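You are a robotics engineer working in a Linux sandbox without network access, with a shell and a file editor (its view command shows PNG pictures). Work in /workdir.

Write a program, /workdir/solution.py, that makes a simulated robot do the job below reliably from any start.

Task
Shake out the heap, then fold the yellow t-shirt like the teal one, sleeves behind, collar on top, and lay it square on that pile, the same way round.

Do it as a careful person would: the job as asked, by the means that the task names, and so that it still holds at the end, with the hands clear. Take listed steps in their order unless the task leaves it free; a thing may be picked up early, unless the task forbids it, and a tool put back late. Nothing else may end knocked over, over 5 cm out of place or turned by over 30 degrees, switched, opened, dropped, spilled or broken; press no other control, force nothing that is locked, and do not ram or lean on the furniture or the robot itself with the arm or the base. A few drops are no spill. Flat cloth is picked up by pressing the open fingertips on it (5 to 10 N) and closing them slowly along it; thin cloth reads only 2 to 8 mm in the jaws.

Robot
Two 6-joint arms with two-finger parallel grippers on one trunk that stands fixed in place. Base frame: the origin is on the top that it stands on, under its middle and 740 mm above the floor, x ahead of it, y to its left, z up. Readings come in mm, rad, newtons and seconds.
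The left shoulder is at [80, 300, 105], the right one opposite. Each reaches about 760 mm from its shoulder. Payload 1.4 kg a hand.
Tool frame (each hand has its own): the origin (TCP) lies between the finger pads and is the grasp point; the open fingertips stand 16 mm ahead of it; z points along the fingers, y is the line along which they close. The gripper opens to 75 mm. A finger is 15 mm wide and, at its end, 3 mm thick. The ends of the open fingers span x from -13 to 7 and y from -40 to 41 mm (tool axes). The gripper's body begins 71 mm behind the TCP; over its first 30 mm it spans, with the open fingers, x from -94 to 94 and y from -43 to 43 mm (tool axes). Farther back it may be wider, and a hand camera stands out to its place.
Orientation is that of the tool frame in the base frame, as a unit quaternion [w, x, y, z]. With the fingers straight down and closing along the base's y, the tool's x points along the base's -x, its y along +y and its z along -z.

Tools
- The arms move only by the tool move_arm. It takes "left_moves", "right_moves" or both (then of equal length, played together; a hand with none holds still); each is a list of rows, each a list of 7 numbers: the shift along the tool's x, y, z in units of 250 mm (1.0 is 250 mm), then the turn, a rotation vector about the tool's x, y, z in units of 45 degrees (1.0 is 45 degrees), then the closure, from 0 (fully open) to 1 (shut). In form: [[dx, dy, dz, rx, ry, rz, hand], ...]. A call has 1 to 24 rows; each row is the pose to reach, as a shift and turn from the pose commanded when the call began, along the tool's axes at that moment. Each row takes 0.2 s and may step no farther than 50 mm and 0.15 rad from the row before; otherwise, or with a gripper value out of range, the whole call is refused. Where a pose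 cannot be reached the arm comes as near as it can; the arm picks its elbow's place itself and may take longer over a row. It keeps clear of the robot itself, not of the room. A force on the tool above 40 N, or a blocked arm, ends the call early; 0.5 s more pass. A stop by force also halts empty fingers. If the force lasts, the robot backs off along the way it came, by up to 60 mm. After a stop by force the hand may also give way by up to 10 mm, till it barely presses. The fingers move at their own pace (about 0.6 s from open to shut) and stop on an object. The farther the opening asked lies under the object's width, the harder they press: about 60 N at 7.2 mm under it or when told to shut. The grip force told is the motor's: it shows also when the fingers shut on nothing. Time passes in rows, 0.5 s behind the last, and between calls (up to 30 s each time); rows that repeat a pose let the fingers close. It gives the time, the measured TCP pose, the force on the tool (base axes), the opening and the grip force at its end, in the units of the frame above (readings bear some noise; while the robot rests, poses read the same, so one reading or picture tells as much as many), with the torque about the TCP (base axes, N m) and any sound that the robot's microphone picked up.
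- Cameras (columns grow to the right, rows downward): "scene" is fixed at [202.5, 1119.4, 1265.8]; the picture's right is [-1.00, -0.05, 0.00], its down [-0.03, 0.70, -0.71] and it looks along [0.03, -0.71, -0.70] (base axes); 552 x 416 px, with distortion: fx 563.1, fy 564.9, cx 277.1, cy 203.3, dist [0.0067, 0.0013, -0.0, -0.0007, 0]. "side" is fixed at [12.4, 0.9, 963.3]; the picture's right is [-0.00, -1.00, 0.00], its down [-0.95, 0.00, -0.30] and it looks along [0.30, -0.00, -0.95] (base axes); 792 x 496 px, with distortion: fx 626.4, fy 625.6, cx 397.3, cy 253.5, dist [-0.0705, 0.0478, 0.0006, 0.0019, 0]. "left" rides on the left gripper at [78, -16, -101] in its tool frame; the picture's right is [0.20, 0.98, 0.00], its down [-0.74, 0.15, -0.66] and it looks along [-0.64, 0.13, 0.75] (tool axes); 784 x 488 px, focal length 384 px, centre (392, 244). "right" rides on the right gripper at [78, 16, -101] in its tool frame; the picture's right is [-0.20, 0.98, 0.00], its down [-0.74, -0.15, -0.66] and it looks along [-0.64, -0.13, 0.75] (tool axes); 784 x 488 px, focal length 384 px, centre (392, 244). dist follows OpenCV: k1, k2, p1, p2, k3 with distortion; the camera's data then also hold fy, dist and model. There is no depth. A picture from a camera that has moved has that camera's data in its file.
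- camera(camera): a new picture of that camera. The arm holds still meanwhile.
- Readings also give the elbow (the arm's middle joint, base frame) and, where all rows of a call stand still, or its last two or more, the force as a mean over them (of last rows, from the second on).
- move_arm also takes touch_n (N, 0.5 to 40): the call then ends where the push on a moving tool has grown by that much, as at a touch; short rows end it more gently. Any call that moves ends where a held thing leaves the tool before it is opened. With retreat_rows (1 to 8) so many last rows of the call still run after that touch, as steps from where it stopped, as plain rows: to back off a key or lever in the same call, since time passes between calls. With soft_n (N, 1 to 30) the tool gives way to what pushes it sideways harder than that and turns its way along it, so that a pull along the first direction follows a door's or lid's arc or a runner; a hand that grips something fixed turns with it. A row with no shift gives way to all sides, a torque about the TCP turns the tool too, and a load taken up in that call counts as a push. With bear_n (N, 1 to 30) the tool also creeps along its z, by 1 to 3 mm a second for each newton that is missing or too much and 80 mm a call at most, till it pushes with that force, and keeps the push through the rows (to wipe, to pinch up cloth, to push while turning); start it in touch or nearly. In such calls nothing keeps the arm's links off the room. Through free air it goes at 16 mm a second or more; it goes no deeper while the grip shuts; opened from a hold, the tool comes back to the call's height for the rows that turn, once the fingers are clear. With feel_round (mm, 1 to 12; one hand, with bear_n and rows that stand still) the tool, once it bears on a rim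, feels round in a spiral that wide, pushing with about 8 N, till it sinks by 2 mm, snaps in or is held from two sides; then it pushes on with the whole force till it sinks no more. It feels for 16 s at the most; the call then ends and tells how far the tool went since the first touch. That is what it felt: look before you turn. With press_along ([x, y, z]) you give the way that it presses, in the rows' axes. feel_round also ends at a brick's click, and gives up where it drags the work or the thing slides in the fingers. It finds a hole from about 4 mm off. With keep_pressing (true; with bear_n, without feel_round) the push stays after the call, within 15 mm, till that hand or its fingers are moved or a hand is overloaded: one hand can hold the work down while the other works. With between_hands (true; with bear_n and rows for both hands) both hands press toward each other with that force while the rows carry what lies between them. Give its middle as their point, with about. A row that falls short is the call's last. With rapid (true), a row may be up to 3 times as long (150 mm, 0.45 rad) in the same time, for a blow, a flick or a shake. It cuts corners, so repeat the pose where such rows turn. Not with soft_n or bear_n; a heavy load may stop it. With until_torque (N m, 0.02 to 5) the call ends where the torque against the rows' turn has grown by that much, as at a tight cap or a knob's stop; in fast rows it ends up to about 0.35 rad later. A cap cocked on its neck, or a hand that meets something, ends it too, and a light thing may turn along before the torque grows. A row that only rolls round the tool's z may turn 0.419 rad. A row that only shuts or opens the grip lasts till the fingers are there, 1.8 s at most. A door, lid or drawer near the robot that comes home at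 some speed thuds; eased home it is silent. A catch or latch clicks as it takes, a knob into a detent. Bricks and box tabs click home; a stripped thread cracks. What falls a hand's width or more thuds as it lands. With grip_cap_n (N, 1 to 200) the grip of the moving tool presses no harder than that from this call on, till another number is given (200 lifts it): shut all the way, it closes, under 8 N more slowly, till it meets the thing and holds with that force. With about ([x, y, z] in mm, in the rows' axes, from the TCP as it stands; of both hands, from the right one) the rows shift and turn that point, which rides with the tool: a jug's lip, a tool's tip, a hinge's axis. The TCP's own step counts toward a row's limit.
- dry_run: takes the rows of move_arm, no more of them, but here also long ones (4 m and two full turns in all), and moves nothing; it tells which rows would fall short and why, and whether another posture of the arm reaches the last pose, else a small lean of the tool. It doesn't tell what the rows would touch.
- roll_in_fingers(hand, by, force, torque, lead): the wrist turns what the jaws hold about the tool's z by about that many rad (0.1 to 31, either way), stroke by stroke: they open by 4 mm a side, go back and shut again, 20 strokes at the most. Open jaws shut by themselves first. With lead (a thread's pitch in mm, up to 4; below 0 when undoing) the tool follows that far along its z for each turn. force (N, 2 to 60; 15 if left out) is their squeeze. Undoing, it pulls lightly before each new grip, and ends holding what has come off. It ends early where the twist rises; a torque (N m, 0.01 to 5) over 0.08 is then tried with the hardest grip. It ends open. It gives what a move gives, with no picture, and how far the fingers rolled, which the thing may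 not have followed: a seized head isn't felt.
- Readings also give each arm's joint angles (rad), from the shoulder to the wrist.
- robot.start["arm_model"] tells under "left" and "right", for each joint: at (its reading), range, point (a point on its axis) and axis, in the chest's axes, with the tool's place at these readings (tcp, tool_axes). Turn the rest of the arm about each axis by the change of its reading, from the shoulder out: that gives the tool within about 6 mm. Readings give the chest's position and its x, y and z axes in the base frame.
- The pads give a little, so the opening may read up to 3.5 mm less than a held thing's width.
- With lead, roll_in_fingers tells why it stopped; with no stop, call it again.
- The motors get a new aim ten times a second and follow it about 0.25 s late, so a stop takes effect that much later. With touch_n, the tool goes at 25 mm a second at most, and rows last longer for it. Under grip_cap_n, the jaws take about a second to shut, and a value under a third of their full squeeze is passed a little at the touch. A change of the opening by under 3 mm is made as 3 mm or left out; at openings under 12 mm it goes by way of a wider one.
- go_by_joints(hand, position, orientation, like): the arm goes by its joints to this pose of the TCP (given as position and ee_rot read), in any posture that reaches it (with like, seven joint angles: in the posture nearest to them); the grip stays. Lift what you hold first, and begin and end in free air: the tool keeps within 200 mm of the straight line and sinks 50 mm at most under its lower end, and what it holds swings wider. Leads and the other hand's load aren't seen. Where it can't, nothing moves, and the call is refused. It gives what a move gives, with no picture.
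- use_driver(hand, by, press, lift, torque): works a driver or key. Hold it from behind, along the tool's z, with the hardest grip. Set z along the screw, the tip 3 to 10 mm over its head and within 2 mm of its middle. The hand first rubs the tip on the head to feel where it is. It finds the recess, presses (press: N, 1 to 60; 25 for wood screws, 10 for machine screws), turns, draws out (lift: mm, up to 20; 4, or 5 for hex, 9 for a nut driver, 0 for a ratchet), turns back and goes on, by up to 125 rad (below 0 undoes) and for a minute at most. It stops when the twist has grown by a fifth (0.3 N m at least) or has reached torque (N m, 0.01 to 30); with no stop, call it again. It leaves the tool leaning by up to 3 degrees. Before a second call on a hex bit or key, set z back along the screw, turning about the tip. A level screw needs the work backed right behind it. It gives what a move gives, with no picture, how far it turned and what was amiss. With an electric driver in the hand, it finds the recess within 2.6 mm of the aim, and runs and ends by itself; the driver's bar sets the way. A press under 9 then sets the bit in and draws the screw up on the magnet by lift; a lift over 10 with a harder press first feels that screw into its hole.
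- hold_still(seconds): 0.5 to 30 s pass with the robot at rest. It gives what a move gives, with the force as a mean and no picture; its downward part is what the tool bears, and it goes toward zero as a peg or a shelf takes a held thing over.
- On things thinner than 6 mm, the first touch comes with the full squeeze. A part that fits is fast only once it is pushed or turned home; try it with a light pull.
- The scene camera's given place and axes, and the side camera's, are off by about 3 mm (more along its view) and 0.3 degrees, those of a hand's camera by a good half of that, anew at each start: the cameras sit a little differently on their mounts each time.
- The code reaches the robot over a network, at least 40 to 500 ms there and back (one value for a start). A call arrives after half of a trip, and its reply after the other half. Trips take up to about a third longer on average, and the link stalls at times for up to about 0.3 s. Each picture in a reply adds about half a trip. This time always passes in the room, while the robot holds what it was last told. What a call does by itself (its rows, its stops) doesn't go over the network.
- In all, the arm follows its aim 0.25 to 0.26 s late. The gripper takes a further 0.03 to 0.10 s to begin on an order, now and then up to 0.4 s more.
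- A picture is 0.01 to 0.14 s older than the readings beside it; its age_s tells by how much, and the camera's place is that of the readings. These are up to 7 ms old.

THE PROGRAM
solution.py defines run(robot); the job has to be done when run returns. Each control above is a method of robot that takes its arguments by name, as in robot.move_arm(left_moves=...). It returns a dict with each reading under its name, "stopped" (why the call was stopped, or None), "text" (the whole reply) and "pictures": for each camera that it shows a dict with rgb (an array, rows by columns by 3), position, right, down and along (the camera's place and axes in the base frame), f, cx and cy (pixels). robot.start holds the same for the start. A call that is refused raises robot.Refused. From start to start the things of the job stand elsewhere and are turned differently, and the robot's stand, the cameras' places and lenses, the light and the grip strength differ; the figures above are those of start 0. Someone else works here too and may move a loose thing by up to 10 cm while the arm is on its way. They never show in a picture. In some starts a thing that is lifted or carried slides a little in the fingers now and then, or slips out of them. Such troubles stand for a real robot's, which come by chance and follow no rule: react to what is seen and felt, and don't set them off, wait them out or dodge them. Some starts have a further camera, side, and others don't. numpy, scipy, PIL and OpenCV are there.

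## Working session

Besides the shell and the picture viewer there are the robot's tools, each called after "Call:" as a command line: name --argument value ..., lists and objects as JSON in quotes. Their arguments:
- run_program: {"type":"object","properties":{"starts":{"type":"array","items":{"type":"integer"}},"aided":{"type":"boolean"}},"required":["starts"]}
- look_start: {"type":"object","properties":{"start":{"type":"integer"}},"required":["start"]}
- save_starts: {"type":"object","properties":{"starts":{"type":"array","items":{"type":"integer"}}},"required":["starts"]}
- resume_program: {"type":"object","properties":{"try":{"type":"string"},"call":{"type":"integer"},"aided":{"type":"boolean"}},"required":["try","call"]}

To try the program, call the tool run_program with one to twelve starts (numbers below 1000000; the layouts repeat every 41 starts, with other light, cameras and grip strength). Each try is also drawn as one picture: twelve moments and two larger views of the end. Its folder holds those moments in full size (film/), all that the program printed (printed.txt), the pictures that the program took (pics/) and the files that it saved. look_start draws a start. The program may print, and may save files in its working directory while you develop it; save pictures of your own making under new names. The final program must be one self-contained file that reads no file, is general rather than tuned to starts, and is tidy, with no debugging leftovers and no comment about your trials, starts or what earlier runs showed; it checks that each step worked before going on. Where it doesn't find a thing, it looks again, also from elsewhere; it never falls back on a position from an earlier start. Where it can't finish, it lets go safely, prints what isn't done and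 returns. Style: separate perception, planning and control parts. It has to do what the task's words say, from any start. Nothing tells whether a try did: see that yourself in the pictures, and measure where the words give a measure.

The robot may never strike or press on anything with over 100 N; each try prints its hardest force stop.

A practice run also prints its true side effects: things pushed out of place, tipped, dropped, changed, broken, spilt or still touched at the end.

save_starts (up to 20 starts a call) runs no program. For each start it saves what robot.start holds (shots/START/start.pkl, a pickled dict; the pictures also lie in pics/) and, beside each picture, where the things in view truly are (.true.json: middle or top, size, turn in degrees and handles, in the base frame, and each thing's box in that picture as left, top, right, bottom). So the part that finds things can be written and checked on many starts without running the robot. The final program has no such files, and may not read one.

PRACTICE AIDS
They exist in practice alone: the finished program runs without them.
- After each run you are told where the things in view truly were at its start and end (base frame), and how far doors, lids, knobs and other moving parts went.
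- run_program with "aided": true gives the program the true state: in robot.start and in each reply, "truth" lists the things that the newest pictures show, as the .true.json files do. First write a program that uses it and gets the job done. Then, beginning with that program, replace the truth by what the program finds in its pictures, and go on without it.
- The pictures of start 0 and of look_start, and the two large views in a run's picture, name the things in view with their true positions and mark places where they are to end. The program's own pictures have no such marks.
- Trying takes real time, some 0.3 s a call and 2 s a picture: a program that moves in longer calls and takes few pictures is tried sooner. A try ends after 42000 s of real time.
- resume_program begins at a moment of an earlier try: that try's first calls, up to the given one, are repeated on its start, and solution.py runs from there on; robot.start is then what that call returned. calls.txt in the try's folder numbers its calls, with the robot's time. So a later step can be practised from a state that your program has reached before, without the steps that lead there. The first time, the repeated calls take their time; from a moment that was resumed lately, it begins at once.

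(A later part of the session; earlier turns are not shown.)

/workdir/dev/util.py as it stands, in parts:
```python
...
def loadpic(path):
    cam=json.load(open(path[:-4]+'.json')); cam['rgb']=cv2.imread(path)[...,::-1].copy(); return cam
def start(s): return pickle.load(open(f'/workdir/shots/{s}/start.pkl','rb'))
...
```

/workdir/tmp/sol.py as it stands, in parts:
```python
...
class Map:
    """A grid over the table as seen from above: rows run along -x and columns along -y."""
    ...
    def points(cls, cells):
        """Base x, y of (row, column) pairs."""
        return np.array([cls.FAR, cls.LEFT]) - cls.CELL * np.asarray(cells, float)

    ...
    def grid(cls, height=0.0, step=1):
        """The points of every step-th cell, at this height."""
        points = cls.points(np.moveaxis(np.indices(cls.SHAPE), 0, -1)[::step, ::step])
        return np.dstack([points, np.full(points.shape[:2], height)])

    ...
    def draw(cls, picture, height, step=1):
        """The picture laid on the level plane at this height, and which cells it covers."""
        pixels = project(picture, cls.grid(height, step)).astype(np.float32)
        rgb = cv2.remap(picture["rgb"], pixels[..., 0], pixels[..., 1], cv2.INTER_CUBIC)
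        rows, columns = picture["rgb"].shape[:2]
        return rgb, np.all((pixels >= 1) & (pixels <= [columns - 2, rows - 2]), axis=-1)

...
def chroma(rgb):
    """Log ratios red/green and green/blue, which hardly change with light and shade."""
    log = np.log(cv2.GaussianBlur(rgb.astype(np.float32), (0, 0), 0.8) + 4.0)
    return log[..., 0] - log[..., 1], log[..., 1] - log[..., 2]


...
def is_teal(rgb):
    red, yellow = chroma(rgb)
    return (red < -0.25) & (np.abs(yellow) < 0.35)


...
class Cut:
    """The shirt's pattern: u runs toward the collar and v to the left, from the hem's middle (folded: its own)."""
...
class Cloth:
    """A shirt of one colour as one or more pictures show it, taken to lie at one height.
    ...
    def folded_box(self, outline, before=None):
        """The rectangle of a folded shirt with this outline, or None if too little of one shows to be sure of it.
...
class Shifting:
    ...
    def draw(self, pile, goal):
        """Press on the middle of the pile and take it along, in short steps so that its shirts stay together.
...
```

View /workdir/runs/078_start1001/film.png

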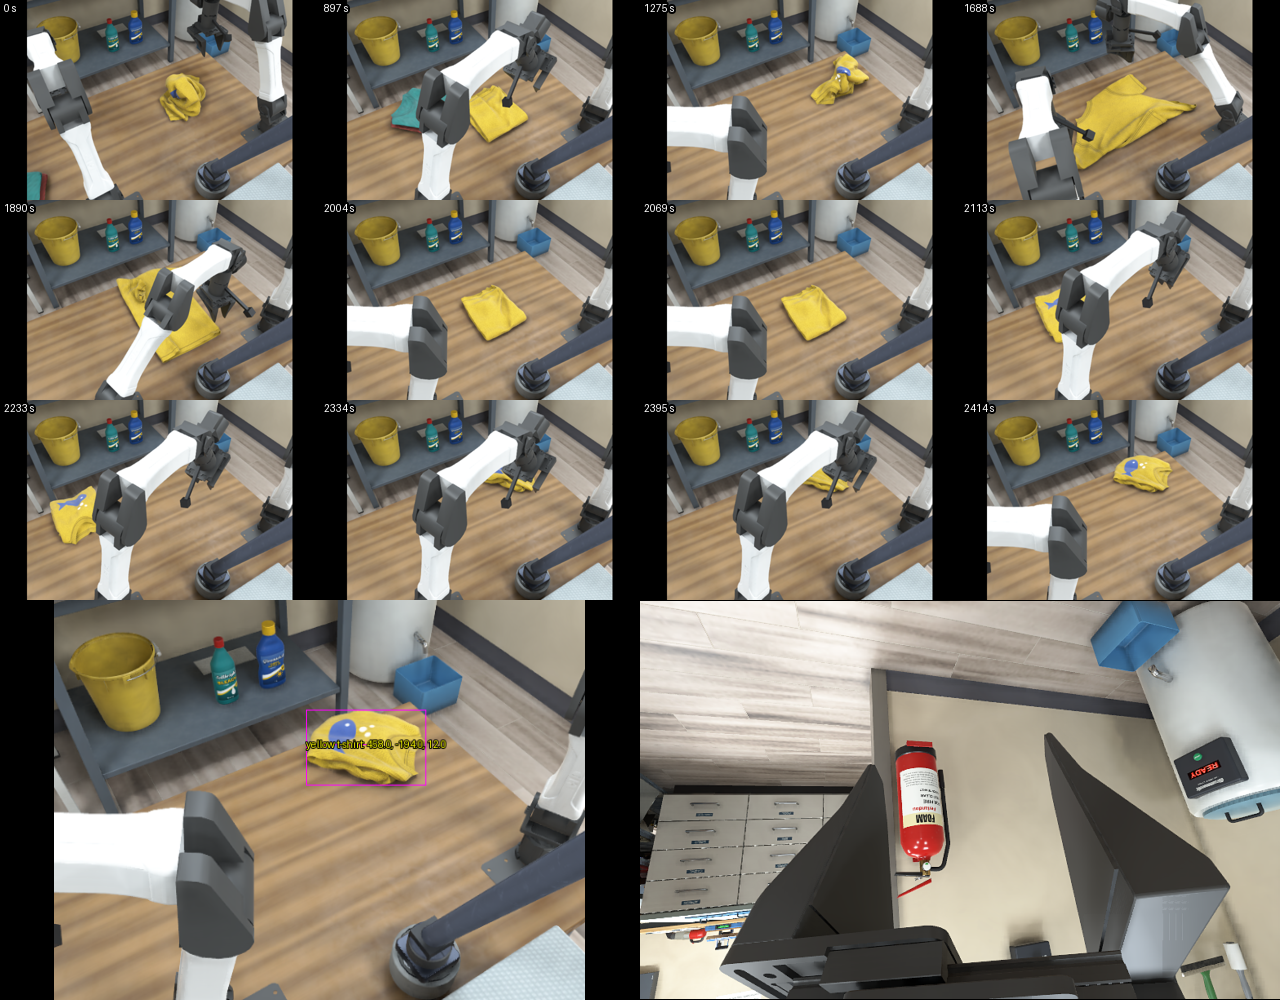

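```bash
cd /workdir && grep -E "^pile|STROKE|cam |BEYOND" runs/078_start1001/log.txt | cut -c1-60 | grep -B12 -m1 "pile mid"; for s in 954050 887195 10 31; do echo "== $s"; grep -E "^fit BODY|PLAN|MOVED|^pinch False|^follow False|BEYOND|HEM" runs/078_start$s/log.txt | cut -c1-110 | paste -sd'|' | sed 's/|BEYOND/\nBEYOND/g' | cut -c1-260; done
```

```text
#182 t=None cam right open=0.51 top=34.0 own=[[146, -16, 15]
BEYOND 95 -> 12
#187 t=None cam scene open=0.51 top=34.0 own=[[146, -16, 15]
#195 t=None cam scene open=0.26 top=38.0 own=[[540, -19, -6]
#197 t=None cam left open=0.26 top=38.0 own=[[540, -19, -6],
BEYOND 59 -> 0
#201 t=None cam scene open=0.26 top=38.0 own=[[540, -19, -6]
#208 t=None cam scene open=0.28 top=36.0 own=[[387, -59, 4],
#211 t=None cam right open=0.28 top=36.0 own=[[387, -59, 4],
BEYOND 58 -> 0
#216 t=None cam scene open=0.28 top=36.0 own=[[387, -59, 4],
#219 t=None cam scene open=0.28 top=36.0 own=[[387, -59, 4],
pile mid [556.0, -419.0] up 8 L 229 W 189 over 0
== 954050
BEYOND 99 -> 9|fit BODY 0.22 [189.5, -260.1] -32|PLAN drag True {'right': ([280.0, -141.0], 1, 0)}
BEYOND 78 -> 10|fit BODY 0.27 [317.4, -203.0] 5|PLAN ends True {'left': ([315.0, 113.0], 27, 0), 'right': ([355.0, -354.0], -3, 0)}
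BEYOND 57 -> 0|fit BODY 0.51 [101.8, -186.4] 42|PLAN ends True {'left': ([194.0, 182.0], 48, 0), 'right': ([501.0, -139.0], 46, 10)}
BEYOND 82 -> 0|fit BODY 0.72 [479.5, -26.5] -175|HEM [496.1, -185.5] [463.0, 132.7]|PLAN hem True {'left': ([454.0, 121.0], -39, 0), 'right': ([485.0, -176.0], 51, 0)}|fit BODY 0.74 [136.1, -2.5] 0|HEM [164.7, 161.1] [141.2, -158.0]|PLAN hem True {'left': ([17
BEYOND 53 -> 0|fit BODY 0.46 [80.9, -212.6] 52|PLAN ends True {'left': ([192.0, 179.0], 40, 0), 'right': ([470.0, -81.0], 81, 0)}
BEYOND 32 -> 0|fit BODY 0.78 [521.4, -25.9] 177|PLAN ends True {'left': ([517.0, 3.0], -92, 35), 'right': ([195.0, -247.0], -31, 0)}
BEYOND 67 -> 0|fit BODY 0.45 [364.0, 112.7] -106|PLAN drag True {'left': ([208.0, 172.0], -5, 0)}
BEYOND 79 -> 6|fit BODY 0.32 [265.6, -22.1] -12|PLAN ends True {'left': ([323.0, 120.0], 6, 0), 'right': ([264.0, -322.0], -12, 0)}
BEYOND 57 -> 0|fit BODY 0.47 [102.9, 122.0] -46|PLAN ends True {'left': ([502.0, 67.0], -49, 20), 'right': ([183.0, -250.0], -37, 0)}
== 887195
fit BODY 0.22 [416.7, -51.2] -102|PLAN drag True {'right': ([378.0, -225.0], 2, 0)}
BEYOND 15 -> 0|fit BODY 0.3 [466.0, -68.0] -145|PLAN ends True {'left': ([326.0, 116.0], 7, 0), 'right': ([384.0, -310.0], 11, 0)}
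BEYOND 33 -> 0|fit BODY 0.43 [75.2, -179.3] 42|PLAN ends True {'left': ([161.0, 183.0], 26, 0), 'right': ([486.0, -97.0], 75, 0)}
BEYOND 74 -> 10|fit BODY 0.68 [353.8, -204.7] 92|HEM [514.0, -205.6] [483.2, 112.9]|PLAN hem True {'left': ([475.0, 98.0], -39, 0), 'right': ([503.0, -193.0], 51, 0)}
BEYOND 93 -> 0|fit BODY 0.8 [123.5, -1.5] 5|PLAN ends True {'left': ([475.0, 196.0], -44, 0), 'right': ([150.0, -145.0], -38, 0)}|fit BODY 0.47 [351.9, -162.5] 124|PLAN ends True {'left': ([176.0, 176.0], -127, 0), 'right': ([465.0, -78.0], 76, 0)}
BEYOND 88 -> 0|fit BODY 0.68 [522.3, -17.4] 178|PLAN ends True {'left': ([528.0, 128.0], -69, 10), 'right': ([192.0, -227.0], -35, 0)}
BEYOND 45 -> 0|fit BODY 0.44 [100.4, 98.1] -39|PLAN drag True {'right': ([181.0, -277.0], -52, 0)}
BEYOND 26 -> 0|fit BODY 0.38 [449.4, -63.2] -144|PLAN ends True {'left': ([308.0, 121.0], 16, 0), 'right': ([530.0, -248.0], 21, 10)}
BEYOND 86 -> 0|fit BODY 0.66 [522.7, -23.7] -177|HEM [537.9, -182.3] [519.1, 137.2]|PLAN hem True {'left': ([510.0, 124.0], -42, 10), 'right': ([527.0, -171.0], 48, 10)}
BEYOND 86 -> 0|fit BODY 0.78 [141.1, -19.9] 1|HEM [139.3, 141.3] [144.9, -178.6]|PLAN hem True {'left': ([150.0, 124.0], -134, 0), 'right': ([155.0, -161.0], 136, 0)}
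BEYOND 81 -> 0|fit BODY 0.78 [138.3, -4.1] -1|HEM [144.6, 156.0] [139.0, -163.9]|PLAN hem True {'left': ([154.0, 142.0], -136, 0), 'right': ([149.0, -151.0], 134, 0)}
== 10
BEYOND 97 -> 0|fit BODY 0.27 [404.6, -188.9] -150|PLAN drag True {'right': ([270.0, -113.0], 30, 0)}
BEYOND 141 -> 5|fit BODY 0.43 [338.3, -224.2] 28|PLAN ends True {'left': ([336.0, 133.0], 13, 0), 'right': ([432.0, -341.0], -6, 0)}|follow False [0.6, 1.7]
BEYOND 153 -> 8|fit BODY 0.38 [253.0, -118.2] 26|PLAN ends True {'left': ([153.0, 47.0], 35, 0), 'right': ([542.0, -147.0], -91, 0)}|follow False [2.3, 0.0]
BEYOND 191 -> 0|fit BODY 0.47 [518.8, 68.7] -153|PLAN drag True {'right': ([326.0, -261.0], -17, 0)}
BEYOND 98 -> 4|fit BODY 0.33 [365.7, -129.8] 21|PLAN ends True {'left': ([320.0, 153.0], 6, 0), 'right': ([526.0, -247.0], 14, 10)}|pinch False [0.0, 2.0]
BEYOND 99 -> 0|fit BODY 0.31 [364.7, -129.4] 21|PLAN ends True {'left': ([328.0, 142.0], 10, 0), 'right': ([548.0, -173.0], -94, 0)}|pinch False [0.0, 2.0]
BEYOND 97 -> 9|fit BODY 0.34 [383.8, -144.6] 21|PLAN ends True {'left': ([340.0, 126.0], 14, 0), 'right': ([509.0, -251.0], 15, 0)}|pinch False [0.0, 2.9]
BEYOND 96 -> 12|fit BODY 0.31 [453.9, 21.0] -135|PLAN drag True {'left': ([346.0, 110.0], 25, 0)}
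BEYOND 155 -> 11|fit BODY 0.33 [256.1, -23.6] -11|PLAN ends True {'left': ([301.0, 124.0], 15, 0), 'right': ([275.0, -330.0], -3, 0)}
BEYOND 161 -> 26|fit BODY 0.6 [362.2, -209.1] 87|PLAN ends True {'left': ([186.0, 234.0], 30, 0), 'right': ([528.0, -38.0], 85, 28)}|pinch False [0.0, 2.0]
BEYOND 158 -> 3|fit BODY 0.59 [542.5, -38.4] 179|PLAN ends True {'left': ([194.0, 217.0], 34, 0), 'right': ([542.0, -90.0], 91, 28)}|pinch False [0.0, 2.3]
BEYOND 172 -> 17|fit BODY 0.58 [385.7, -194.1] 89|PLAN drag True {'left': ([236.0, 224.0], 22, 0)}
== 31
BEYOND 173 -> 0|fit BODY 0.27 [453.1, -284.4] -166|PLAN drag True {'right': ([273.0, -160.0], 22, 0)}
BEYOND 112 -> 8|fit BODY 0.31 [403.9, -1.8] -147|PLAN ends True {'left': ([296.0, 117.0], -150, 0), 'right': ([476.0, -232.0], 38, 0)}
BEYOND 136 -> 3|fit BODY 0.47 [360.0, -164.3] 107|PLAN ends True {'left': ([188.0, 168.0], 46, 0), 'right': ([496.0, -103.0], 77, 10)}
BEYOND 140 -> 4|fit BODY 0.51 [335.0, -145.4] 94|PLAN ends True {'left': ([489.0, -37.0], -99, 35), 'right': ([181.0, -259.0], -32, 0)}
BEYOND 144 -> 0|fit BODY 0.48 [344.2, 175.4] -81|PLAN drag True {'left': ([331.0, 156.0], -42, 0)}
BEYOND none -> 6|fit BODY 0.28 [279.7, -125.1] 7|PLAN ends True {'left': ([333.0, 98.0], 17, 0), 'right': ([336.0, -307.0], -13, 0)}|pinch False [4.6, 0.0]
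BEYOND none -> 10|fit BODY 0.28 [271.6, -67.1] 7|PLAN ends True {'left': ([369.0, 92.0], -13, 0), 'right': ([351.0, -300.0], 10, 0)}|pinch False [3.8, 0.0]
BEYOND none -> 11|fit BODY 0.3 [279.6, -124.1] 8|PLAN ends True {'left': ([339.0, 92.0], -142, 0), 'right': ([356.0, -301.0], 34, 0)}|pinch False [5.1, 0.0]
BEYOND none -> 8|fit BODY 0.28 [460.3, -293.4] 96|PLAN drag True {'right': ([358.0, -297.0], 57, 0)}|pinch False [0.0]
BEYOND none -> 10|fit BODY 0.27 [461.9, -288.9] 97|PLAN ends True {'left': ([366.0, 107.0], -6, 0), 'right': ([349.0, -296.0], 40, 0)}|pinch False [3.8, 0.0]
BEYOND none -> 8|fit BODY 0.26 [280.0, -120.0] 11|PLAN ends True {'left': ([363.0, 107.0], -9, 0), 'right': ([351.0, -293.0], 42, 0)}|pinch False [4.6, 0.0]
BEYOND none -> 8|fit BODY 0.3 [441.7, 105.3] -99|PLAN ends True {'left': ([325.0, 127.0], -13, 0), 'right': ([358.0, -290.0], 36, 0)}|pinch False [4.1, 0.0]
```

```bash
cd /workdir && for s in 77777 654321 82 20 38 5 41024; do echo "== $s"; grep -E "^pile|^box|STRAYS|NEAT|BEYOND|PLAN (lay|pat)|STROKE draw|MOVED|^TRUE" runs/078_start$s/log.txt | cut -c1-130 | awk '/STROKE draw/{p=1} p{print} /NEAT/{p=0}' | uniq | head -60; done
```

```text
== 77777
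STROKE draw from (250, 493, 5) to ('l', 408, 160, 0) goal (408, 160, 0)
TRUE []
pile None
pile mid [398.0, 161.0] up 173 L 229 W 189 over 0
box mid [308.0, -41.0] up 3 L 233 W 179 over 3 [179, 180, 177, 173, 167]
BEYOND 49 -> 0
PLAN lay True {'left': ([203.0, 31.0], -99, 28), 'right': ([211.0, -127.0], 105, 28)}
TRUE []
BEYOND 45 -> 4
PLAN pat
TRUE []
BEYOND 45 -> 0
box mid [407.0, 152.0] up 171 L 212 W 179 over 16 [175, 177, 181, 178, 172]
NEAT False
STROKE draw from (400, 162, -8) to ('l', 250, 493, 5) goal (250, 493, 5)
TRUE [('red', [242.0, 494.0], 14)]
pile None
pile mid [255.0, 492.0] up -165 L 229 W 189 over 0
BEYOND 92 -> 0
BEYOND 73 -> 0
BEYOND 50 -> 0
box mid [341.0, -4.0] up -5 L 420 W 166 over 5 [157, 164, 170, 165, 168]
BEYOND 49 -> 0
box mid [453.0, -18.0] up 0 L 207 W 168 over 13 [180, 175, 166, 166, 163]
box mid [301.0, -42.0] up 0 L 219 W 174 over 4 [175, 175, 172, 174, 170]
TRUE []
pile None
pile mid [255.0, 492.0] up -165 L 229 W 189 over 0
STROKE draw from (255, 492, 15) to ('l', 408, 160, 0) goal (408, 160, 0)
TRUE []
pile None
pile mid [395.0, 167.0] up 172 L 229 W 189 over 0
box mid [302.0, -42.0] up 0 L 220 W 174 over 4 [175, 175, 172, 173, 170]
BEYOND 49 -> 0
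PLAN lay True {'left': ([207.0, 34.0], -102, 28), 'right': ([204.0, -119.0], 102, 28)}
TRUE []
BEYOND 56 -> 0
PLAN pat
TRUE []
BEYOND 55 -> 0
box mid [436.0, 163.0] up 173 L 296 W 187 over 6 [64, 177, 182, 191, 193]
NEAT False
== 654321
STROKE draw from (245, 516, 7) to ('l', 408, 160, 0) goal (408, 160, 0)
TRUE []
pile mid [391.0, 155.0] up 174 L 229 W 189 over 0
BEYOND 140 -> 11
box mid [302.0, -60.0] up -11 L 213 W 197 over 7 [205, 194, 192, 193, 200]
BEYOND 133 -> 1
PLAN lay True {'left': ([233.0, 52.0], -113, 28), 'right': ([195.0, -131.0], 91, 28)}
TRUE []
pile mid [391.0, 155.0] up 174 L 229 W 189 over 0
BEYOND 130 -> 0
box mid [286.0, -55.0] up -14 L 218 W 196 over 6 [186, 188, 189, 198, 200]
BEYOND 132 -> 0
PLAN lay True {'left': ([218.0, 49.0], -116, 28), 'right': ([176.0, -111.0], 88, 28)}
TRUE []
PLAN pat
TRUE []
box mid [388.0, 150.0] up 173 L 247 W 190 over 4 [189, 182, 191, 189, 189]
NEAT False
STROKE draw from (393, 151, -3) to ('l', 245, 516, 7) goal (245, 516, 7)
TRUE [('teal', [245.0, 524.0], 12), ('red', [238.0, 523.0], 7)]
pile None
pile mid [246.0, 527.0] up -166 L 229 W 189 over 0
BEYOND 103 -> 0
BEYOND 100 -> 0
BEYOND 116 -> 0
BEYOND 118 -> 0
BEYOND 112 -> 6
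BEYOND 122 -> 4
BEYOND 108 -> 0
BEYOND 181 -> 0
BEYOND 114 -> 0
BEYOND 115 -> 3
BEYOND 217 -> 12
BEYOND 230 -> 21
BEYOND 226 -> 5
BEYOND 178 -> 4
BEYOND 169 -> 6
box mid [343.0, -32.0] up -5 L 426 W 183 over 2 [177, 174, 184, 184, 180]
BEYOND 177 -> 3
box mid [335.0, -31.0] up -3 L 432 W 186 over 5 [170, 176, 183, 189, 191]
BEYOND 154 -> 0
box mid [444.0, -43.0] up -3 L 222 W 203 over 10 [212, 204, 201, 198, 192]
BEYOND 131 -> 0
box mid [286.0, -54.0] up -9 L 217 W 193 over 5 [192, 191, 195, 193, 188]
TRUE [('teal', [245.0, 524.0], 12), ('red', [238.0, 523.0], 7)]
pile None
pile mid [246.0, 527.0] up -166 L 229 W 189 over 0
STROKE draw from (246, 527, 14) to ('l', 408, 160, 0) goal (408, 160, 0)
TRUE []
pile mid [393.0, 157.0] up 173 L 229 W 189 over 0
BEYOND 127 -> 5
box mid [288.0, -55.0] up -8 L 220 W 194 over 4 [190, 191, 195, 193, 188]
BEYOND 135 -> 10
PLAN lay True {'left': ([198.0, 46.0], -110, 28), 'right': ([182.0, -121.0], 94, 28)}
TRUE []
PLAN pat
TRUE []
box mid [384.0, 161.0] up 170 L 245 W 184 over 10 [179, 178, 188, 193, 173]
NEAT False
== 82
STROKE draw from (242, 497, 5) to ('l', 408, 160, 0) goal (408, 160, 0)
TRUE []
pile None
pile mid [393.0, 165.0] up 176 L 229 W 189 over 0
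BEYOND 162 -> 8
box mid [292.0, -59.0] up 8 L 211 W 201 over 7 [197, 179, 193, 204, 203]
BEYOND 183 -> 0
PLAN lay True {'left': ([191.0, 25.0], -94, 28), 'right': ([209.0, -150.0], 110, 28)}
TRUE []
BEYOND 203 -> 6
PLAN pat
TRUE []
BEYOND 204 -> 1
box mid [401.0, 178.0] up 179 L 237 W 207 over 6 [212, 207, 207, 201, 192]
NEAT False
== 20
STROKE draw from (249, 508, -19) to ('l', 408, 160, 0) goal (408, 160, 0)
TRUE []
pile mid [399.0, 144.0] up -178 L 229 W 189 over 0
BEYOND 82 -> 0
box mid [288.0, -46.0] up 0 L 214 W 176 over 3 [178, 178, 167, 172, 173]
BEYOND 110 -> 9
PLAN lay True {'left': ([192.0, 33.0], -102, 28), 'right': ([195.0, -125.0], 102, 28)}
TRUE []
BEYOND 76 -> 0
PLAN pat
TRUE []
BEYOND 80 -> 0
box mid [383.0, 148.0] up -177 L 241 W 188 over 8 [171, 178, 187, 200, 187]
STRAYS 24.37 pile (399, 144, 2) edges [22.0, -6.0, 10.0, -5.0]
NEAT False
STROKE draw from (401, 139, 6) to ('l', 249, 508, -19) goal (249, 508, -19)
TRUE [('teal', [262.0, 518.0], -23), ('red', [262.0, 513.0], -28)]
pile None
pile mid [267.0, 522.0] up 158 L 229 W 189 over 0
STROKE draw from (267, 522, -22) to ('l', 249, 508, -19) goal (249, 508, -19)
TRUE [('teal', [253.0, 510.0], -20), ('red', [253.0, 505.0], -25)]
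pile None
pile mid [258.0, 513.0] up 162 L 229 W 189 over 0
BEYOND 104 -> 2
BEYOND 110 -> 2
BEYOND 131 -> 5
BEYOND 105 -> 0
BEYOND 70 -> 5
BEYOND 183 -> 0
BEYOND 83 -> 3
BEYOND 151 -> 6
BEYOND 183 -> 0
BEYOND 184 -> 0
BEYOND 142 -> 0
BEYOND 136 -> 10
box mid [343.0, -4.0] up 0 L 425 W 183 over 2 [181, 182, 185, 178, 176]
BEYOND 59 -> 0
box mid [457.0, -5.0] up 4 L 218 W 196 over 2 [195, 194, 196, 191, 184]
BEYOND 83 -> 0
box mid [296.0, -49.0] up -4 L 216 W 185 over 3 [188, 184, 180, 186, 183]
TRUE [('teal', [253.0, 510.0], -20), ('red', [253.0, 505.0], -25)]
pile None
pile mid [258.0, 513.0] up 162 L 229 W 189 over 0
STROKE draw from (258, 513, -18) to ('l', 408, 160, 0) goal (408, 160, 0)
TRUE []
pile mid [397.0, 145.0] up -178 L 229 W 189 over 0
BEYOND 83 -> 0
box mid [296.0, -49.0] up -3 L 216 W 187 over 3 [187, 184, 181, 188, 184]
BEYOND 110 -> 2
PLAN lay True {'left': ([203.0, 41.0], -105, 28), 'right': ([199.0, -124.0], 99, 28)}
TRUE []
BEYOND 73 -> 0
PLAN pat
TRUE []
BEYOND 76 -> 0
box mid [389.0, 147.0] up -175 L 242 W 191 over 10 [186, 189, 191, 199, 189]
STRAYS 20.02 pile (397, 145, 2) edges [14.0, -2.0, 2.0, -3.0]
NEAT True
== 38
STROKE draw from (348, 445, 21) to ('l', 408, 160, 0) goal (408, 160, 0)
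TRUE []
pile mid [392.0, 168.0] up -180 L 229 W 189 over 0
box mid [312.0, -42.0] up 3 L 226 W 178 over 2 [180, 177, 175, 175, 170]
BEYOND 53 -> 1
PLAN lay True {'left': ([211.0, 31.0], -99, 28), 'right': ([216.0, -126.0], 105, 28)}
TRUE []
BEYOND 62 -> 0
PLAN pat
TRUE []
BEYOND 62 -> 0
box mid [397.0, 172.0] up -180 L 231 W 192 over 3 [179, 181, 194, 193, 185]
STRAYS 8.8 pile (392, 168, 0) edges [-4.0, -3.0, -6.0, -6.0]
NEAT True
== 5
STROKE draw from (216, 502, 3) to ('l', 408, 160, 0) goal (408, 160, 0)
TRUE []
pile mid [396.0, 159.0] up 177 L 229 W 189 over 0
box mid [296.0, -51.0] up 0 L 218 W 181 over 3 [182, 181, 179, 176, 170]
PLAN lay True {'left': ([198.0, 30.0], -102, 28), 'right': ([201.0, -132.0], 102, 28)}
TRUE []
PLAN pat
TRUE []
box mid [400.0, 157.0] up 177 L 229 W 193 over 2 [188, 189, 195, 195, 184]
STRAYS 5.87 pile (396, 159, -3) edges [-4.0, 4.0, -4.0, -0.0]
NEAT True
== 41024
STROKE draw from (280, 409, -24) to ('l', 408, 160, 0) goal (408, 160, 0)
TRUE []
pile mid [399.0, 150.0] up -176 L 229 W 189 over 0
box mid [303.0, -41.0] up 4 L 214 W 192 over 4 [187, 191, 191, 171, 169]
BEYOND 43 -> 0
PLAN lay True {'left': ([204.0, 35.0], -98, 28), 'right': ([218.0, -130.0], 106, 28)}
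TRUE []
BEYOND 45 -> 0
PLAN pat
TRUE []
BEYOND 46 -> 1
box mid [405.0, 152.0] up -174 L 226 W 192 over 7 [187, 193, 193, 181, 170]
STRAYS 19.82 pile (399, 150, 4) edges [-8.0, 1.0, -5.0, -3.0]
NEAT True
```

```bash
cd /workdir && sed -n 1,40p dev/view.py; cat tmp/collar.py; ls runs/078_start1001/pics | sed -n 1,6p
```

```text
"""python3 dev/view.py RUNGLOB COLS [slice] [res] [kind]: the parked looks of tries, labelled with the plan before each"""
import sys,re,os; sys.path.insert(0,'/workdir/dev')
from util import *
def shots(run):
    fs=[f for f in sorted(glob.glob(f'{run}/pics/*_side.png')) if not os.path.basename(f).startswith('000')]
    L=open(f'{run}/log.txt').read().split('\n'); out=[]; plan='start'
    for i,l in enumerate(L):
        if l.startswith('PLAN'): plan=l.split()[1]
        if l.startswith(('pinch False','follow False','MOVED')) or (l.startswith('PLAN') and l.split()[2:3]==['False']): plan+='!'+l[0]
        m=re.match(r'#(\d+) .*cam side open=(\S+) top=(\S+) own=(.*) neck=(.*)',l)
        if m: out.append(dict(n=int(m[1]),own=eval(m[4]),neck=eval(m[5]),plan=plan,kind=L[i+1].split(' ')[0] if L[i+1][:4] in('LOOK','PILE') else 'hover'))
    for f,o in zip(fs[len(fs)-len(out):],out): o['f']=f; o['run']=run.split('start')[-1]
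    return out
def draw(o,res,xr=(70,590),yr=(-400,290),z=5):
    im=ortho(loadpic(o['f']),z=z,xr=xr,yr=yr,res=res).copy()
    if o['own']:
        for p,c in zip(o['own']+[o['neck']],[(255,0,0)]*2+[(0,0,255)]*2+[(0,160,0)]): cv2.circle(im,(int((yr[1]-p[1])/res),int((xr[1]-p[0])/res)),3,c,1,cv2.LINE_AA)
    cv2.putText(im,f"{o['run']} #{o['n']} {o['plan']}",(2,11),0,0.42,(0,0,0),1,cv2.LINE_AA); return im
def runs(pat): return [r for p in pat.split(',') for r in sorted(glob.glob(f'/workdir/runs/{p}')) if os.path.exists(r+'/log.txt')]
if __name__=='__main__':
    n=int(sys.argv[2]); sl=eval('slice('+sys.argv[3]+')'); res=float(sys.argv[4]); ims=[]
    for run in runs(sys.argv[1]):
        S=[o for o in shots(run) if o['kind']=='LOOK']
        if len(sys.argv)>5:
            k=[i for i,o in enumerate(S) if o['plan'].startswith(('side','corner','sleeve'))]
            row=[draw(o,res,yr=(-250,250)) for o in (S[k[0]-1:] if k else [])[sl]]
        else: row=[draw(o,res) for o in S[sl]]
        ims+=row
        if len(sys.argv)<=6:
            while row and len(ims)%n: ims.append(np.zeros_like(row[0]))
    save('/workdir/tmp/a.png',tile(ims,n))
import sys,os; sys.path.insert(0,'/workdir/dev'); sys.path.insert(0,'/workdir/tmp')
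from util import *
import sol
from sol import Cut,Cloth
def lp(f):
    p=loadpic(f); return {k:(np.array(v) if isinstance(v,list) else v) for k,v in p.items()}
out={}
for d in sorted(glob.glob('/workdir/runs/'+sys.argv[1])):
    F=sorted(glob.glob(d+'/pics/*_side.png')); pile=None; laid=[]; res=[]
    for i,f in enumerate(F):
        if i<15: continue
        p=lp(f); t=Cloth([p],sol.is_teal,36.)
        if t.area>24000 and t.points.mean(0)[1]<200:
            if laid: res.append((pile,laid)); laid=[]
            pile=f; continue
        c=Cloth([p],sol.is_yellow,58.)
        if pile and c.found and 110<c.points.mean(0)[1]<215 and len(laid)<4: laid.append(f)
    res.append((pile,laid)); out[d]=res; print(d,[(str(a)[-12:],[x[-12:-9] for x in b]) for a,b in res],flush=True)
pickle.dump(out,open('/workdir/tmp/laid_%s.pkl'%sys.argv[1][:3],'wb'))
000_left.json
000_left.png
000_right.json
000_right.png
000_scene.json
000_scene.png
```

```bash
cd /workdir && cat > tmp/areas.py <<'E'
import sys,os; sys.path.insert(0,'/workdir/dev'); sys.path.insert(0,'/workdir/tmp')
from util import *
import sol
from sol import Cut,Cloth
from multiprocessing import Pool
def lp(f):
    p=loadpic(f); return {k:(np.array(v) if isinstance(v,list) else v) for k,v in p.items()}
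def one(d):
    F=sorted(glob.glob(d+'/pics/*_side.png'))[-22:]; out=[]
    for a,b in zip(F,F[1:]):
        t=Cloth([lp(a),lp(b)],sol.is_teal,36.)
        if t.found:
            bx=t.folded_box(Cut.FOLDED); out.append((int(t.area/1000),None if bx is None else tuple(bx.middle.round().astype(int).tolist())))
    return d,sorted(set(out),key=lambda o:o[0])[:4]
if __name__=='__main__':
    for r in Pool(4).imap(one,sorted(glob.glob('/workdir/runs/075*'))): print(r,flush=True)
    F=sorted(glob.glob('/workdir/runs/078_start1001/pics/*_scene.png'))
    for f in F[20:36]:
        t=Cloth([lp(f)],sol.is_teal,36.); print(f[-14:],int(t.area),t.points.mean(0).round() if t.area else '')
E
timeout 560 python3 tmp/areas.py
```

```text
('/workdir/runs/075_start82002', [(35, (243, 512)), (35, (393, 163))])
('/workdir/runs/075_start82007', [(34, (290, 424)), (35, (394, 169))])
('/workdir/runs/075_start82012', [(35, (284, 347)), (35, (406, 164)), (35, (377, 167)), (41, (399, 167))])
('/workdir/runs/075_start82019', [(36, (215, 536)), (36, (396, 165))])
('/workdir/runs/075_start82025', [(35, (382, 162)), (35, (261, 318)), (70, (382, 162))])
('/workdir/runs/075_start82029', [(33, (225, 477)), (35, (392, 168))])
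('/workdir/runs/075_start82031', [(36, (357, 462)), (36, (394, 166)), (36, (356, 462))])
('/workdir/runs/075_start82034', [(36, (392, 159))])
('/workdir/runs/075_start82035', [(35, (395, 158))])
('/workdir/runs/075_start82036', [(36, (390, 172)), (36, (295, 415))])
('/workdir/runs/075_start82038', [(35, (344, 442)), (35, (398, 171)), (35, (397, 171))])
('/workdir/runs/075_start82039', [(24, None), (36, (389, 167)), (36, (282, 436)), (36, (388, 167))])
1116_scene.png 22421 [ 526. -421.]
1122_scene.png 5132 [ 495. -457.]
1126_scene.png 22479 [ 526. -422.]
1137_scene.png 3494 [ 499. -467.]
1140_scene.png 22428 [ 526. -421.]
1158_scene.png 4734 [ 494. -458.]
1161_scene.png 22430 [ 526. -422.]
1164_scene.png 4639 [ 491. -455.]
1167_scene.png 22500 [ 526. -421.]
/116_scene.png 2992 [255. 452.]
/125_scene.png 22502 [ 526. -421.]
/142_scene.png 22502 [ 526. -422.]
/162_scene.png 21066 [ 529. -425.]
/167_scene.png 2990 [255. 452.]
/175_scene.png 22495 [ 526. -421.]
/191_scene.png 2992 [255. 452.]
```

```bash
cd /workdir && cat > tmp/tealm.py <<'E'
import sys,os; sys.path.insert(0,'/workdir/dev'); sys.path.insert(0,'/workdir/tmp')
from util import *
import sol
from sol import Cut,Cloth,Map
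from scipy import ndimage
from multiprocessing import Pool
def one(f):
    s=pickle.load(open(f,'rb')); d=os.path.dirname(f); out=[]
    T=[t for c in ('side','scene','left') for t in json.load(open(d+f'/pics/000_{c}.true.json'))['things'] if 'teal' in t['name']]
    if not T: return []
    c=np.array(T[0].get('centre',T[0].get('middle'))[:2]); G=Map.grid()[...,:2]
    for cam in ('side','scene'):
        rgb,cov=Map.draw(s['pictures'][cam],36.); red,yel=sol.chroma(rgb); t=sol.is_teal(rgb)&cov
        near=np.linalg.norm(G-c,axis=-1)<150; own=ndimage.binary_erosion(t&near,iterations=3); 
        far=cov&(G[...,0]>515)&~near
        oth=[int(ndimage.binary_opening((red<th)&(abs(yel)<0.35)&far,iterations=2).sum()*2.25) for th in (-0.2,-0.25,-0.3,-0.35,-0.4)]
        out.append((cam,d.split('/')[-1],np.round(np.percentile(red[own],[50,90,99]),2).tolist() if own.sum()>500 else None,oth))
    return out
if __name__=='__main__':
    R=[r for o in Pool(4).map(one,sorted(glob.glob('/workdir/shots/*/start.pkl'))) for r in o]
    for cam in ('side','scene'):
        Q=[r for r in R if r[0]==cam]; print(cam,len(Q))
        for r in sorted(Q,key=lambda r:-r[3][1])[:8]: print('  false',r)
        for r in sorted([q for q in Q if q[2]],key=lambda r:-r[2][0])[:6]: print('  weak',r)
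E
timeout 560 python3 tmp/tealm.py
```

```text
side 80
  false ('side', '0', [-0.66, -0.58, -0.51], [0, 0, 0, 0, 0])
  false ('side', '1', [-0.78, -0.72, -0.6], [0, 0, 0, 0, 0])
  false ('side', '10', [-0.71, -0.64, -0.55], [0, 0, 0, 0, 0])
  false ('side', '1000', [-0.73, -0.67, -0.62], [0, 0, 0, 0, 0])
  false ('side', '1001', [-0.72, -0.62, -0.58], [0, 0, 0, 0, 0])
  false ('side', '1002', [-0.66, -0.61, -0.54], [0, 0, 0, 0, 0])
  false ('side', '1003', [-0.75, -0.68, -0.62], [0, 0, 0, 0, 0])
  false ('side', '11', [-0.73, -0.66, -0.58], [0, 0, 0, 0, 0])
  weak ('side', '726743', [-0.59, -0.52, -0.47], [0, 0, 0, 0, 0])
  weak ('side', '5', [-0.61, -0.56, -0.51], [0, 0, 0, 0, 0])
  weak ('side', '28', [-0.62, -0.56, -0.51], [0, 0, 0, 0, 0])
  weak ('side', '39', [-0.64, -0.59, -0.54], [0, 0, 0, 0, 0])
  weak ('side', '6', [-0.64, -0.59, -0.51], [0, 0, 0, 0, 0])
  weak ('side', '20', [-0.65, -0.59, -0.54], [0, 0, 0, 0, 0])
scene 80
  false ('scene', '42', [-0.68, -0.62, -0.56], [12352, 12096, 11585, 9495, 5697])
  false ('scene', '10', [-0.73, -0.66, -0.63], [10440, 10280, 9967, 9258, 8014])
  false ('scene', '31', [-0.72, -0.65, -0.62], [10192, 10012, 9848, 9504, 8466])
  false ('scene', '726743', None, [9906, 9513, 8964, 8268, 7083])
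  false ('scene', '860453', [-0.82, -0.74, -0.69], [8383, 8046, 7812, 7560, 7184])
  false ('scene', '20', None, [6574, 5958, 4891, 3321, 1242])
  false ('scene', '5', [-0.7, -0.65, -0.62], [4581, 4160, 3600, 2992, 2616])
  false ('scene', '1001', [-0.7, -0.67, -0.64], [4205, 4059, 3836, 3528, 3123])
  weak ('scene', '19', [-0.43, -0.37, -0.35], [0, 0, 0, 0, 0])
  weak ('scene', '3', [-0.46, -0.4, -0.37], [0, 0, 0, 0, 0])
  weak ('scene', '82', [-0.46, -0.4, -0.34], [0, 0, 0, 0, 0])
  weak ('scene', '873824', [-0.46, -0.4, -0.37], [0, 0, 0, 0, 0])
  weak ('scene', '999999', [-0.46, -0.42, -0.37], [0, 0, 0, 0, 0])
  weak ('scene', '806969', [-0.47, -0.42, -0.37], [0, 0, 0, 0, 0])
```

```bash
cd /workdir && cat src/17_calibration.py src/20_arms.py; python3 -c "
import pickle;s=pickle.load(open('shots/0/start.pkl','rb'));print([(j['range']) for j in s['arm_model']['left']['joints']])"
```

```text
# ----------------------------------------------------------------------------------------------
# Perception: where the hands truly are
# ----------------------------------------------------------------------------------------------

def camera_moved(picture, turn, shift):
    axes = {name: turn @ picture[name] for name in ("right", "down", "along")}
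    return dict(picture, position=turn @ picture["position"] + shift, **axes)


class Calibration:
    """Finds how far an arm is off its readings, by laying its camera's pictures of the table on an overview.

    The unknowns are six joint offsets and a small shift. `views` holds pairs of joint readings and a picture.
    """

    SPREAD = np.r_[deg([0.7, 0.7, 1.3, 3.0, 2.0, 3.0]), 4.0, 4.0, 4.0]
    COARSE, FINE = 4, 2

    def __init__(self, model, overview, views):
        self.model = model
        self.views = [(joints, self._toned(picture, 2.5)) for joints, picture in views]
        self.grains = {step: self._grain(self._toned(overview, 0.4 * step), step) for step in (self.COARSE, self.FINE)}

    def true_arm(self):
        """The arm that suits the pictures best, or the model if none makes them agree."""
        guesses = np.random.default_rng(0).normal(0.0, self.SPREAD, (16, 9))
        errors = max((self._refined(guess, self.COARSE) for guess in guesses), key=lambda fit: fit[1])[0]
        errors, likeness = self._refined(errors, self.FINE)
        return self.model.corrected(errors[:6], errors[6:]) if likeness > 0.55 else self.model

    @staticmethod
    def _toned(picture, blur):
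        """The picture with brightness and chroma in place of its colours."""
        brightness = np.log(picture["rgb"].astype(np.float32).sum(-1) + 10.0)
        return dict(picture, rgb=cv2.GaussianBlur(np.dstack([brightness, *chroma(picture["rgb"])]), (0, 0), blur))

    @staticmethod
    def _grain(picture, step):
        """The table's pattern on the map, free of light and shade, and the cells that show the bare table."""
        points, (tones, bare) = Map.grid(0.0, step), Map.draw(picture, 0.0, step)
        bare &= (points[..., 0] < TABLE_END - 10.0) & (np.abs(points[..., 1]) < 370.0)
        bare &= np.linalg.norm(points - picture["position"], axis=-1) < 3.0 * picture["position"][2]
        if bare.any():
            bare &= np.all(np.abs(tones - np.median(tones[bare], axis=0)) < (0.45, 0.12, 0.18), axis=-1)
        weights = ndimage.binary_erosion(bare, iterations=8 // step).astype(np.float32)
        fine, broad = (cv2.GaussianBlur(tones[..., 0] * weights, (0, 0), width)
                       / (cv2.GaussianBlur(weights, (0, 0), width) + 1e-4) for width in (0.7, 3.0))
        return fine - broad, ndimage.binary_erosion(weights)

    def _refined(self, errors, step):
        """Better values for the unknowns, and how alike the patterns then are."""
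        for _ in range(8):
            arm = self.model.corrected(errors[:6], errors[6:])
            terms, misses, likeness = zip(*(self._compared(arm, *view, step) for view in self.views))
            terms, misses = np.vstack([*terms, np.diag(1 / self.SPREAD)]), np.hstack([*misses, -errors / self.SPREAD])
            errors = errors + np.linalg.solve(terms.T @ terms, terms.T @ misses)
        return errors, np.mean(likeness)

    def _compared(self, arm, joints, picture, step):
        """How one view's pattern changes with each unknown, how it misses the overview's, and how alike they are."""
        picture = camera_moved(picture, *self.model.motion_to(arm, joints))
        (ours, bare), (theirs, known) = self._grain(picture, step), self.grains[step]
        bare &= known
        if bare.sum() < 4000 / step ** 2:
            return np.zeros((0, 9)), [], 0.0
        ours, theirs = (grain / (grain[bare].std() + 1e-6) for grain in (ours, theirs))
        slopes = np.stack([*np.gradient(ours + theirs), 0 * ours], -1)[bare] / (2 * Map.CELL * step)
        points, misses = Map.grid(0.0, step)[bare], (theirs - ours)[bare]
        rays = points - picture["position"]
        slopes[:, 2] = -np.sum(slopes * rays, axis=1) / rays[:, 2]
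        pivots, axes = arm.forward(joints)[2:]
        at_rest = np.cross(self.model.axes, self.model.tcp - self.model.points)
        by_joints = np.cross(points, slopes) @ axes.T - slopes @ (np.cross(axes, pivots) + at_rest).T
        weights = 0.035 * step / np.sqrt(1 + misses ** 2)
        return np.c_[by_joints, slopes] * weights[:, None], misses * weights, np.mean((ours * theirs)[bare])


# ----------------------------------------------------------------------------------------------
# Planning: the arms' kinematics
# ----------------------------------------------------------------------------------------------

OPEN, SHUT = 0.0, 1.0
FULL_GAP = 75.0
TIP_AHEAD = 16.0


def grip_for(gap):
    return float(np.clip(1 - gap / FULL_GAP, OPEN, SHUT))


def tool_axes(yaw, lean=0.0, toward=None):
    """Fingers down and closing across `yaw`; then their tips lean toward a heading (`yaw` if none)."""
    hinge = -left_of(direction(yaw if toward is None else toward))
    return turned(Rotation.from_euler("ZY", [yaw, np.pi]).as_matrix(), lean * at_height(hinge, 0.0))


def fingertip_drop(axes, gap):
    """How far the lowest corner of the fingertips lies under the TCP."""
    return float(np.abs(axes[2, :2]) @ [8.0, gap / 2] - TIP_AHEAD * axes[2, 2])


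def yaw_of(axes):
    """The yaw that the tool has once it is stood upright."""
    hinge = np.cross(axes[:, 2], [0.0, 0.0, -1.0])
    upright = turned(axes, unit(hinge) * np.arctan2(np.linalg.norm(hinge), -axes[2, 2]))
    return heading(-upright[:, 0])


def turn_between(a, b):
    """The rotation vector that takes the axes a to the axes b, in the base frame."""
    return Rotation.from_matrix(b @ a.T).as_rotvec()


def turned(axes, rotvec):
    return Rotation.from_rotvec(rotvec).as_matrix() @ axes


@dataclass
class Pose:
    position: np.ndarray
    axes: np.ndarray
    grip: float = OPEN

    @classmethod
    def of_tips(cls, tips, axes, grip=SHUT):
        """The pose that has the middle of the fingertips there."""
        return cls(np.asarray(tips, float) - TIP_AHEAD * axes[:, 2], axes, grip)

    def moved(self, shift):
        return replace(self, position=self.position + np.asarray(shift, float))


@dataclass
class Grasp:
    """A pose on the surface under the cloth, the way into the cloth, the yaw, and the yaw that would suit best."""

    pose: Pose
    inward: np.ndarray
    yaw: float = 0.0
    ideal_yaw: float = 0.0


@dataclass
class Waypoint:
    """Poses for one hand or both, and how to get there: in rows of `step` mm, or in so many rows."""

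    poses: dict
    step: float = 48.0
    rows: int = 0
    swing: bool = False
    rapid: bool = False

    def raised(self, lifts):
        """The same waypoint with each hand higher by its lift."""
        return replace(self, poses={hand: pose.moved([0, 0, lifts[hand]]) for hand, pose in self.poses.items()})


class Arm:
    """The kinematics of one arm, from the model that the robot gives."""

    JOINTS = [0, 1, 3, 4, 5, 6]
    LIMIT_MARGIN = np.array([0.1, 0.1, 0.1, 0.05, 0.3, 0.06])
    STRAIGHTEST_ELBOW = 0.62
    WIDEST_ROLL = deg(112)
    ABREAST_YAW = deg(102)

    def __init__(self, model, chest):
        self.rest = np.array(model["at"])[self.JOINTS]
        limits = np.array(model["range"])[self.JOINTS]
        self.low, self.high = limits[:, 0] + self.LIMIT_MARGIN, limits[:, 1] - self.LIMIT_MARGIN
        self.low[2] = self.STRAIGHTEST_ELBOW
        self.points = np.array(model["point"])[self.JOINTS] + chest
        self.axes = np.array([unit(a) for a in np.array(model["axis"])[self.JOINTS]])
        self.cross = [np.cross(np.eye(3), a) for a in self.axes]
        self.tcp = np.array(model["tcp"]) + chest
        self.tool = Rotation.from_matrix(np.array(model["tool_axes"]).T).as_matrix()
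        self.foot = self.points[0, :2]

    def corrected(self, offsets, shift):
        """The arm whose joints stand so much beyond their readings; its tool's place at rest moves by `shift`."""
        arm = copy(self)
        arm.rest = self.rest - offsets
        shift = shift + self.tcp - arm.forward(self.rest)[0]
        arm.points, arm.tcp = self.points + shift, self.tcp + shift
        return arm

    def motion_to(self, other, joints):
        """The turn and the shift that take this arm's tool to where another has it at the same readings."""
        (tcp, tool), (other_tcp, other_tool) = self.forward(joints)[:2], other.forward(joints)[:2]
        turn = other_tool @ tool.T
        return turn, other_tcp - turn @ tcp

    def pose_for(self, other, pose):
        """The pose that another arm has where this one comes nearest to the given pose."""
        joints, pose, _ = self.nearest(pose)
        turn, shift = self.motion_to(other, joints)
        return Pose(turn @ pose.position + shift, turn @ pose.axes, pose.grip)

    def forward(self, joints):
        """The TCP, the tool's axes, and a point and the axis of each joint."""
        rot, shift, points, axes = np.eye(3), np.zeros(3), [], []
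        for point, axis, k, angle in zip(self.points, self.axes, self.cross, joints - self.rest):
            points.append(rot @ point + shift)
            axes.append(rot @ axis)
            step = np.eye(3) + np.sin(angle) * k + (1 - np.cos(angle)) * k @ k
            shift = shift + rot @ (point - step @ point)
            rot = rot @ step
        return rot @ self.tcp + shift, rot @ self.tool, np.array(points), np.array(axes)

    def spine(self, joints):
        """Points along the arm, from the shoulder to the TCP."""
        tcp, _, points, _ = self.forward(joints)
        return np.linspace(points[1:], [*points[2:], tcp], 4).reshape(-1, 3)

    def nearest(self, pose, seed=None):
        """The reachable pose nearest to this one; the position counts before the turn.

        Gives its joints, the pose, and by how much (mm, rad) it falls short.
        """
        joints, weight = np.clip(self._seed(pose) if seed is None else seed, self.low, self.high), 20.0
        for _ in range(40):
            tcp, tool, points, axes = self.forward(joints)
            error = np.r_[pose.position - tcp, weight * turn_between(tool, pose.axes)]
            jacobian = np.r_[np.cross(axes, tcp - points).T, weight * axes.T]
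            free = np.ones(6, bool)
            while True:
                j = jacobian * free
                step = np.linalg.solve(j.T @ j + 40 * np.eye(6), j.T @ error)
                blocked = free & (((joints <= self.low) & (step < 0)) | ((joints >= self.high) & (step > 0)))
                if not blocked.any():
                    break
                free &= ~blocked
            size = np.abs(step).max()
            if size < 1e-3:
                break
            joints = np.clip(joints + step * min(1.0, 0.3 / size), self.low, self.high)
        short = np.linalg.norm(error[:3]), np.linalg.norm(error[3:]) / weight
        if short[0] > 1.0 or short[1] > 0.005:
            pose = Pose(tcp if short[0] > 1.0 else pose.position, tool, pose.grip)
        return joints, pose, short

    def _seed(self, pose):
        """A posture with the arm swung toward the pose and the hand rolled toward it."""
        seed = self.rest.copy()
        bearing = self.bearing(pose.position)
        seed[0] += self.axes[0, 2] * bearing
        seed[5] += self.axes[5, 2] * wrap(yaw_of(pose.axes) - bearing)
        return seed

    def bearing(self, point):
        return heading(np.asarray(point[:2]) - self.foot)

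    def distance(self, point):
        return float(np.linalg.norm(np.asarray(point[:2]) - self.foot))

    def swung(self, pose, bearing):
        """The pose in which the arm, its posture unchanged, has swung round its foot to that bearing."""
        place = at_height(self.foot + self.distance(pose.position) * direction(bearing), pose.position[2])
        return Pose(place, turned(pose.axes, [0, 0, bearing - self.bearing(pose.position)]), pose.grip)

    def pressing_depth(self, point):
        """How far under a surface the soft arm has to aim to press on it with 5 to 10 N."""
        return 0.033 * self.distance(point)

    def reaches(self, pose):
        shift, turn = self.nearest(pose)[2]
        return shift < 1.5 and turn < 0.02

    def has_room(self, pose):
        """Whether it reaches the pose with the wrist clear of its foot, and so the elbow clear of what's behind."""
        wrist = self.forward(self.nearest(pose)[0])[2][3]
        return self.reaches(pose) and self.distance(wrist) > 145.0

    def stance(self, position, yaw, grip=SHUT, least_lean=0.0):
        """The most upright pose there: the tool leans outward when far or high, inward near the arm's foot."""
        bearing = self.bearing(position)
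        yaw = bearing + np.clip(yaw - bearing, -self.WIDEST_ROLL, self.WIDEST_ROLL)
        least = least_lean - 28.0 * np.clip((175.0 - self.distance(position)) / 70.0, 0.0, 1.0)
        return self.first_reached(Pose(np.array(position, float), tool_axes(yaw, deg(lean), bearing), grip)
                                  for lean in np.arange(least, 101.0, 5.0))

    def first_reached(self, poses):
        """The first of these poses that the arm reaches, else the one that it comes nearest to."""
        missed = []
        for pose in poses:
            shift, turn = self.nearest(pose)[2]
            if shift < 1.5 and turn < 0.02:
                return pose
            missed.append((shift + 60.0 * turn, pose))
        return min(missed, key=lambda miss: miss[0])[1]

    def abreast(self, side, tips, up, grip=SHUT):
        """A pose for hands that hold an edge side by side: the wrists lean apart, and back as far as needed."""
        axes = tool_axes(heading(up) - side * self.ABREAST_YAW, deg(28), heading(up) - side * np.pi / 2)
        return self.first_reached(Pose.of_tips(tips, turned(axes, -lean * at_height(left_of(up), 0.0)), grip)
                                  for lean in deg(np.arange(0, 60, 3)))

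    def grasp(self, point, inward, later=(), tilt=0.0, floor=0.0):
        """The best way to pinch at a point with jaws that close along `inward`, or None.

        The hand tilts by up to `tilt`, so that the outer finger is the lower one and gets under the cloth's edge.
        `later` holds the (place, turn) pairs that the hand has to get to afterwards.
        """
        bearing, line, options = self.bearing(point), heading(left_of(inward)), []
        for ideal in (bearing + wrap(line - bearing), bearing + wrap(line + np.pi - bearing)):
            twist = max([0.0] + [abs(ideal + turn - self.bearing(place)) - self.WIDEST_ROLL for place, turn in later])
            for skew, lean, slope in product(deg(np.arange(-60, 61, 7.5)), deg([0, 10, 20, 28, 35]),
                                             np.arange(tilt, -0.01, -deg(6))):
                roll = ideal + skew - bearing
                camera_on_foot = self.distance(point) < 175 and abs(roll) < deg(45)
                if abs(roll) <= self.WIDEST_ROLL and not camera_on_foot:
                    cost = abs(skew) + 0.5 * lean + 0.1 * abs(roll) + 0.7 * twist + 1.5 * (tilt - slope)
                    options.append((cost, ideal + skew, lean * np.sign(np.cos(roll)), slope, ideal))
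        for _, yaw, lean, slope, ideal in sorted(options)[:400]:
            hinge = direction(yaw) * np.sign(left_of(direction(yaw)) @ inward)
            pose = Pose(at_height(point, floor), turned(tool_axes(yaw, lean), slope * at_height(hinge, 0.0)))
            if all(self.reaches(pose.moved([0, 0, z])) for z in (40, 10)):
                return Grasp(pose, inward, yaw, ideal)
        return NoneTraceback (most recent call last):
  File "<string>", line 2, in <module>
    import pickle;s=pickle.load(open('shots/0/start.pkl','rb'));print([(j['range']) for j in s['arm_model']['left']['joints']])
                                                                                             ~~~~~~~~~~~~~~~~~~~~~~^^^^^^^^^^
KeyError: 'joints'
```

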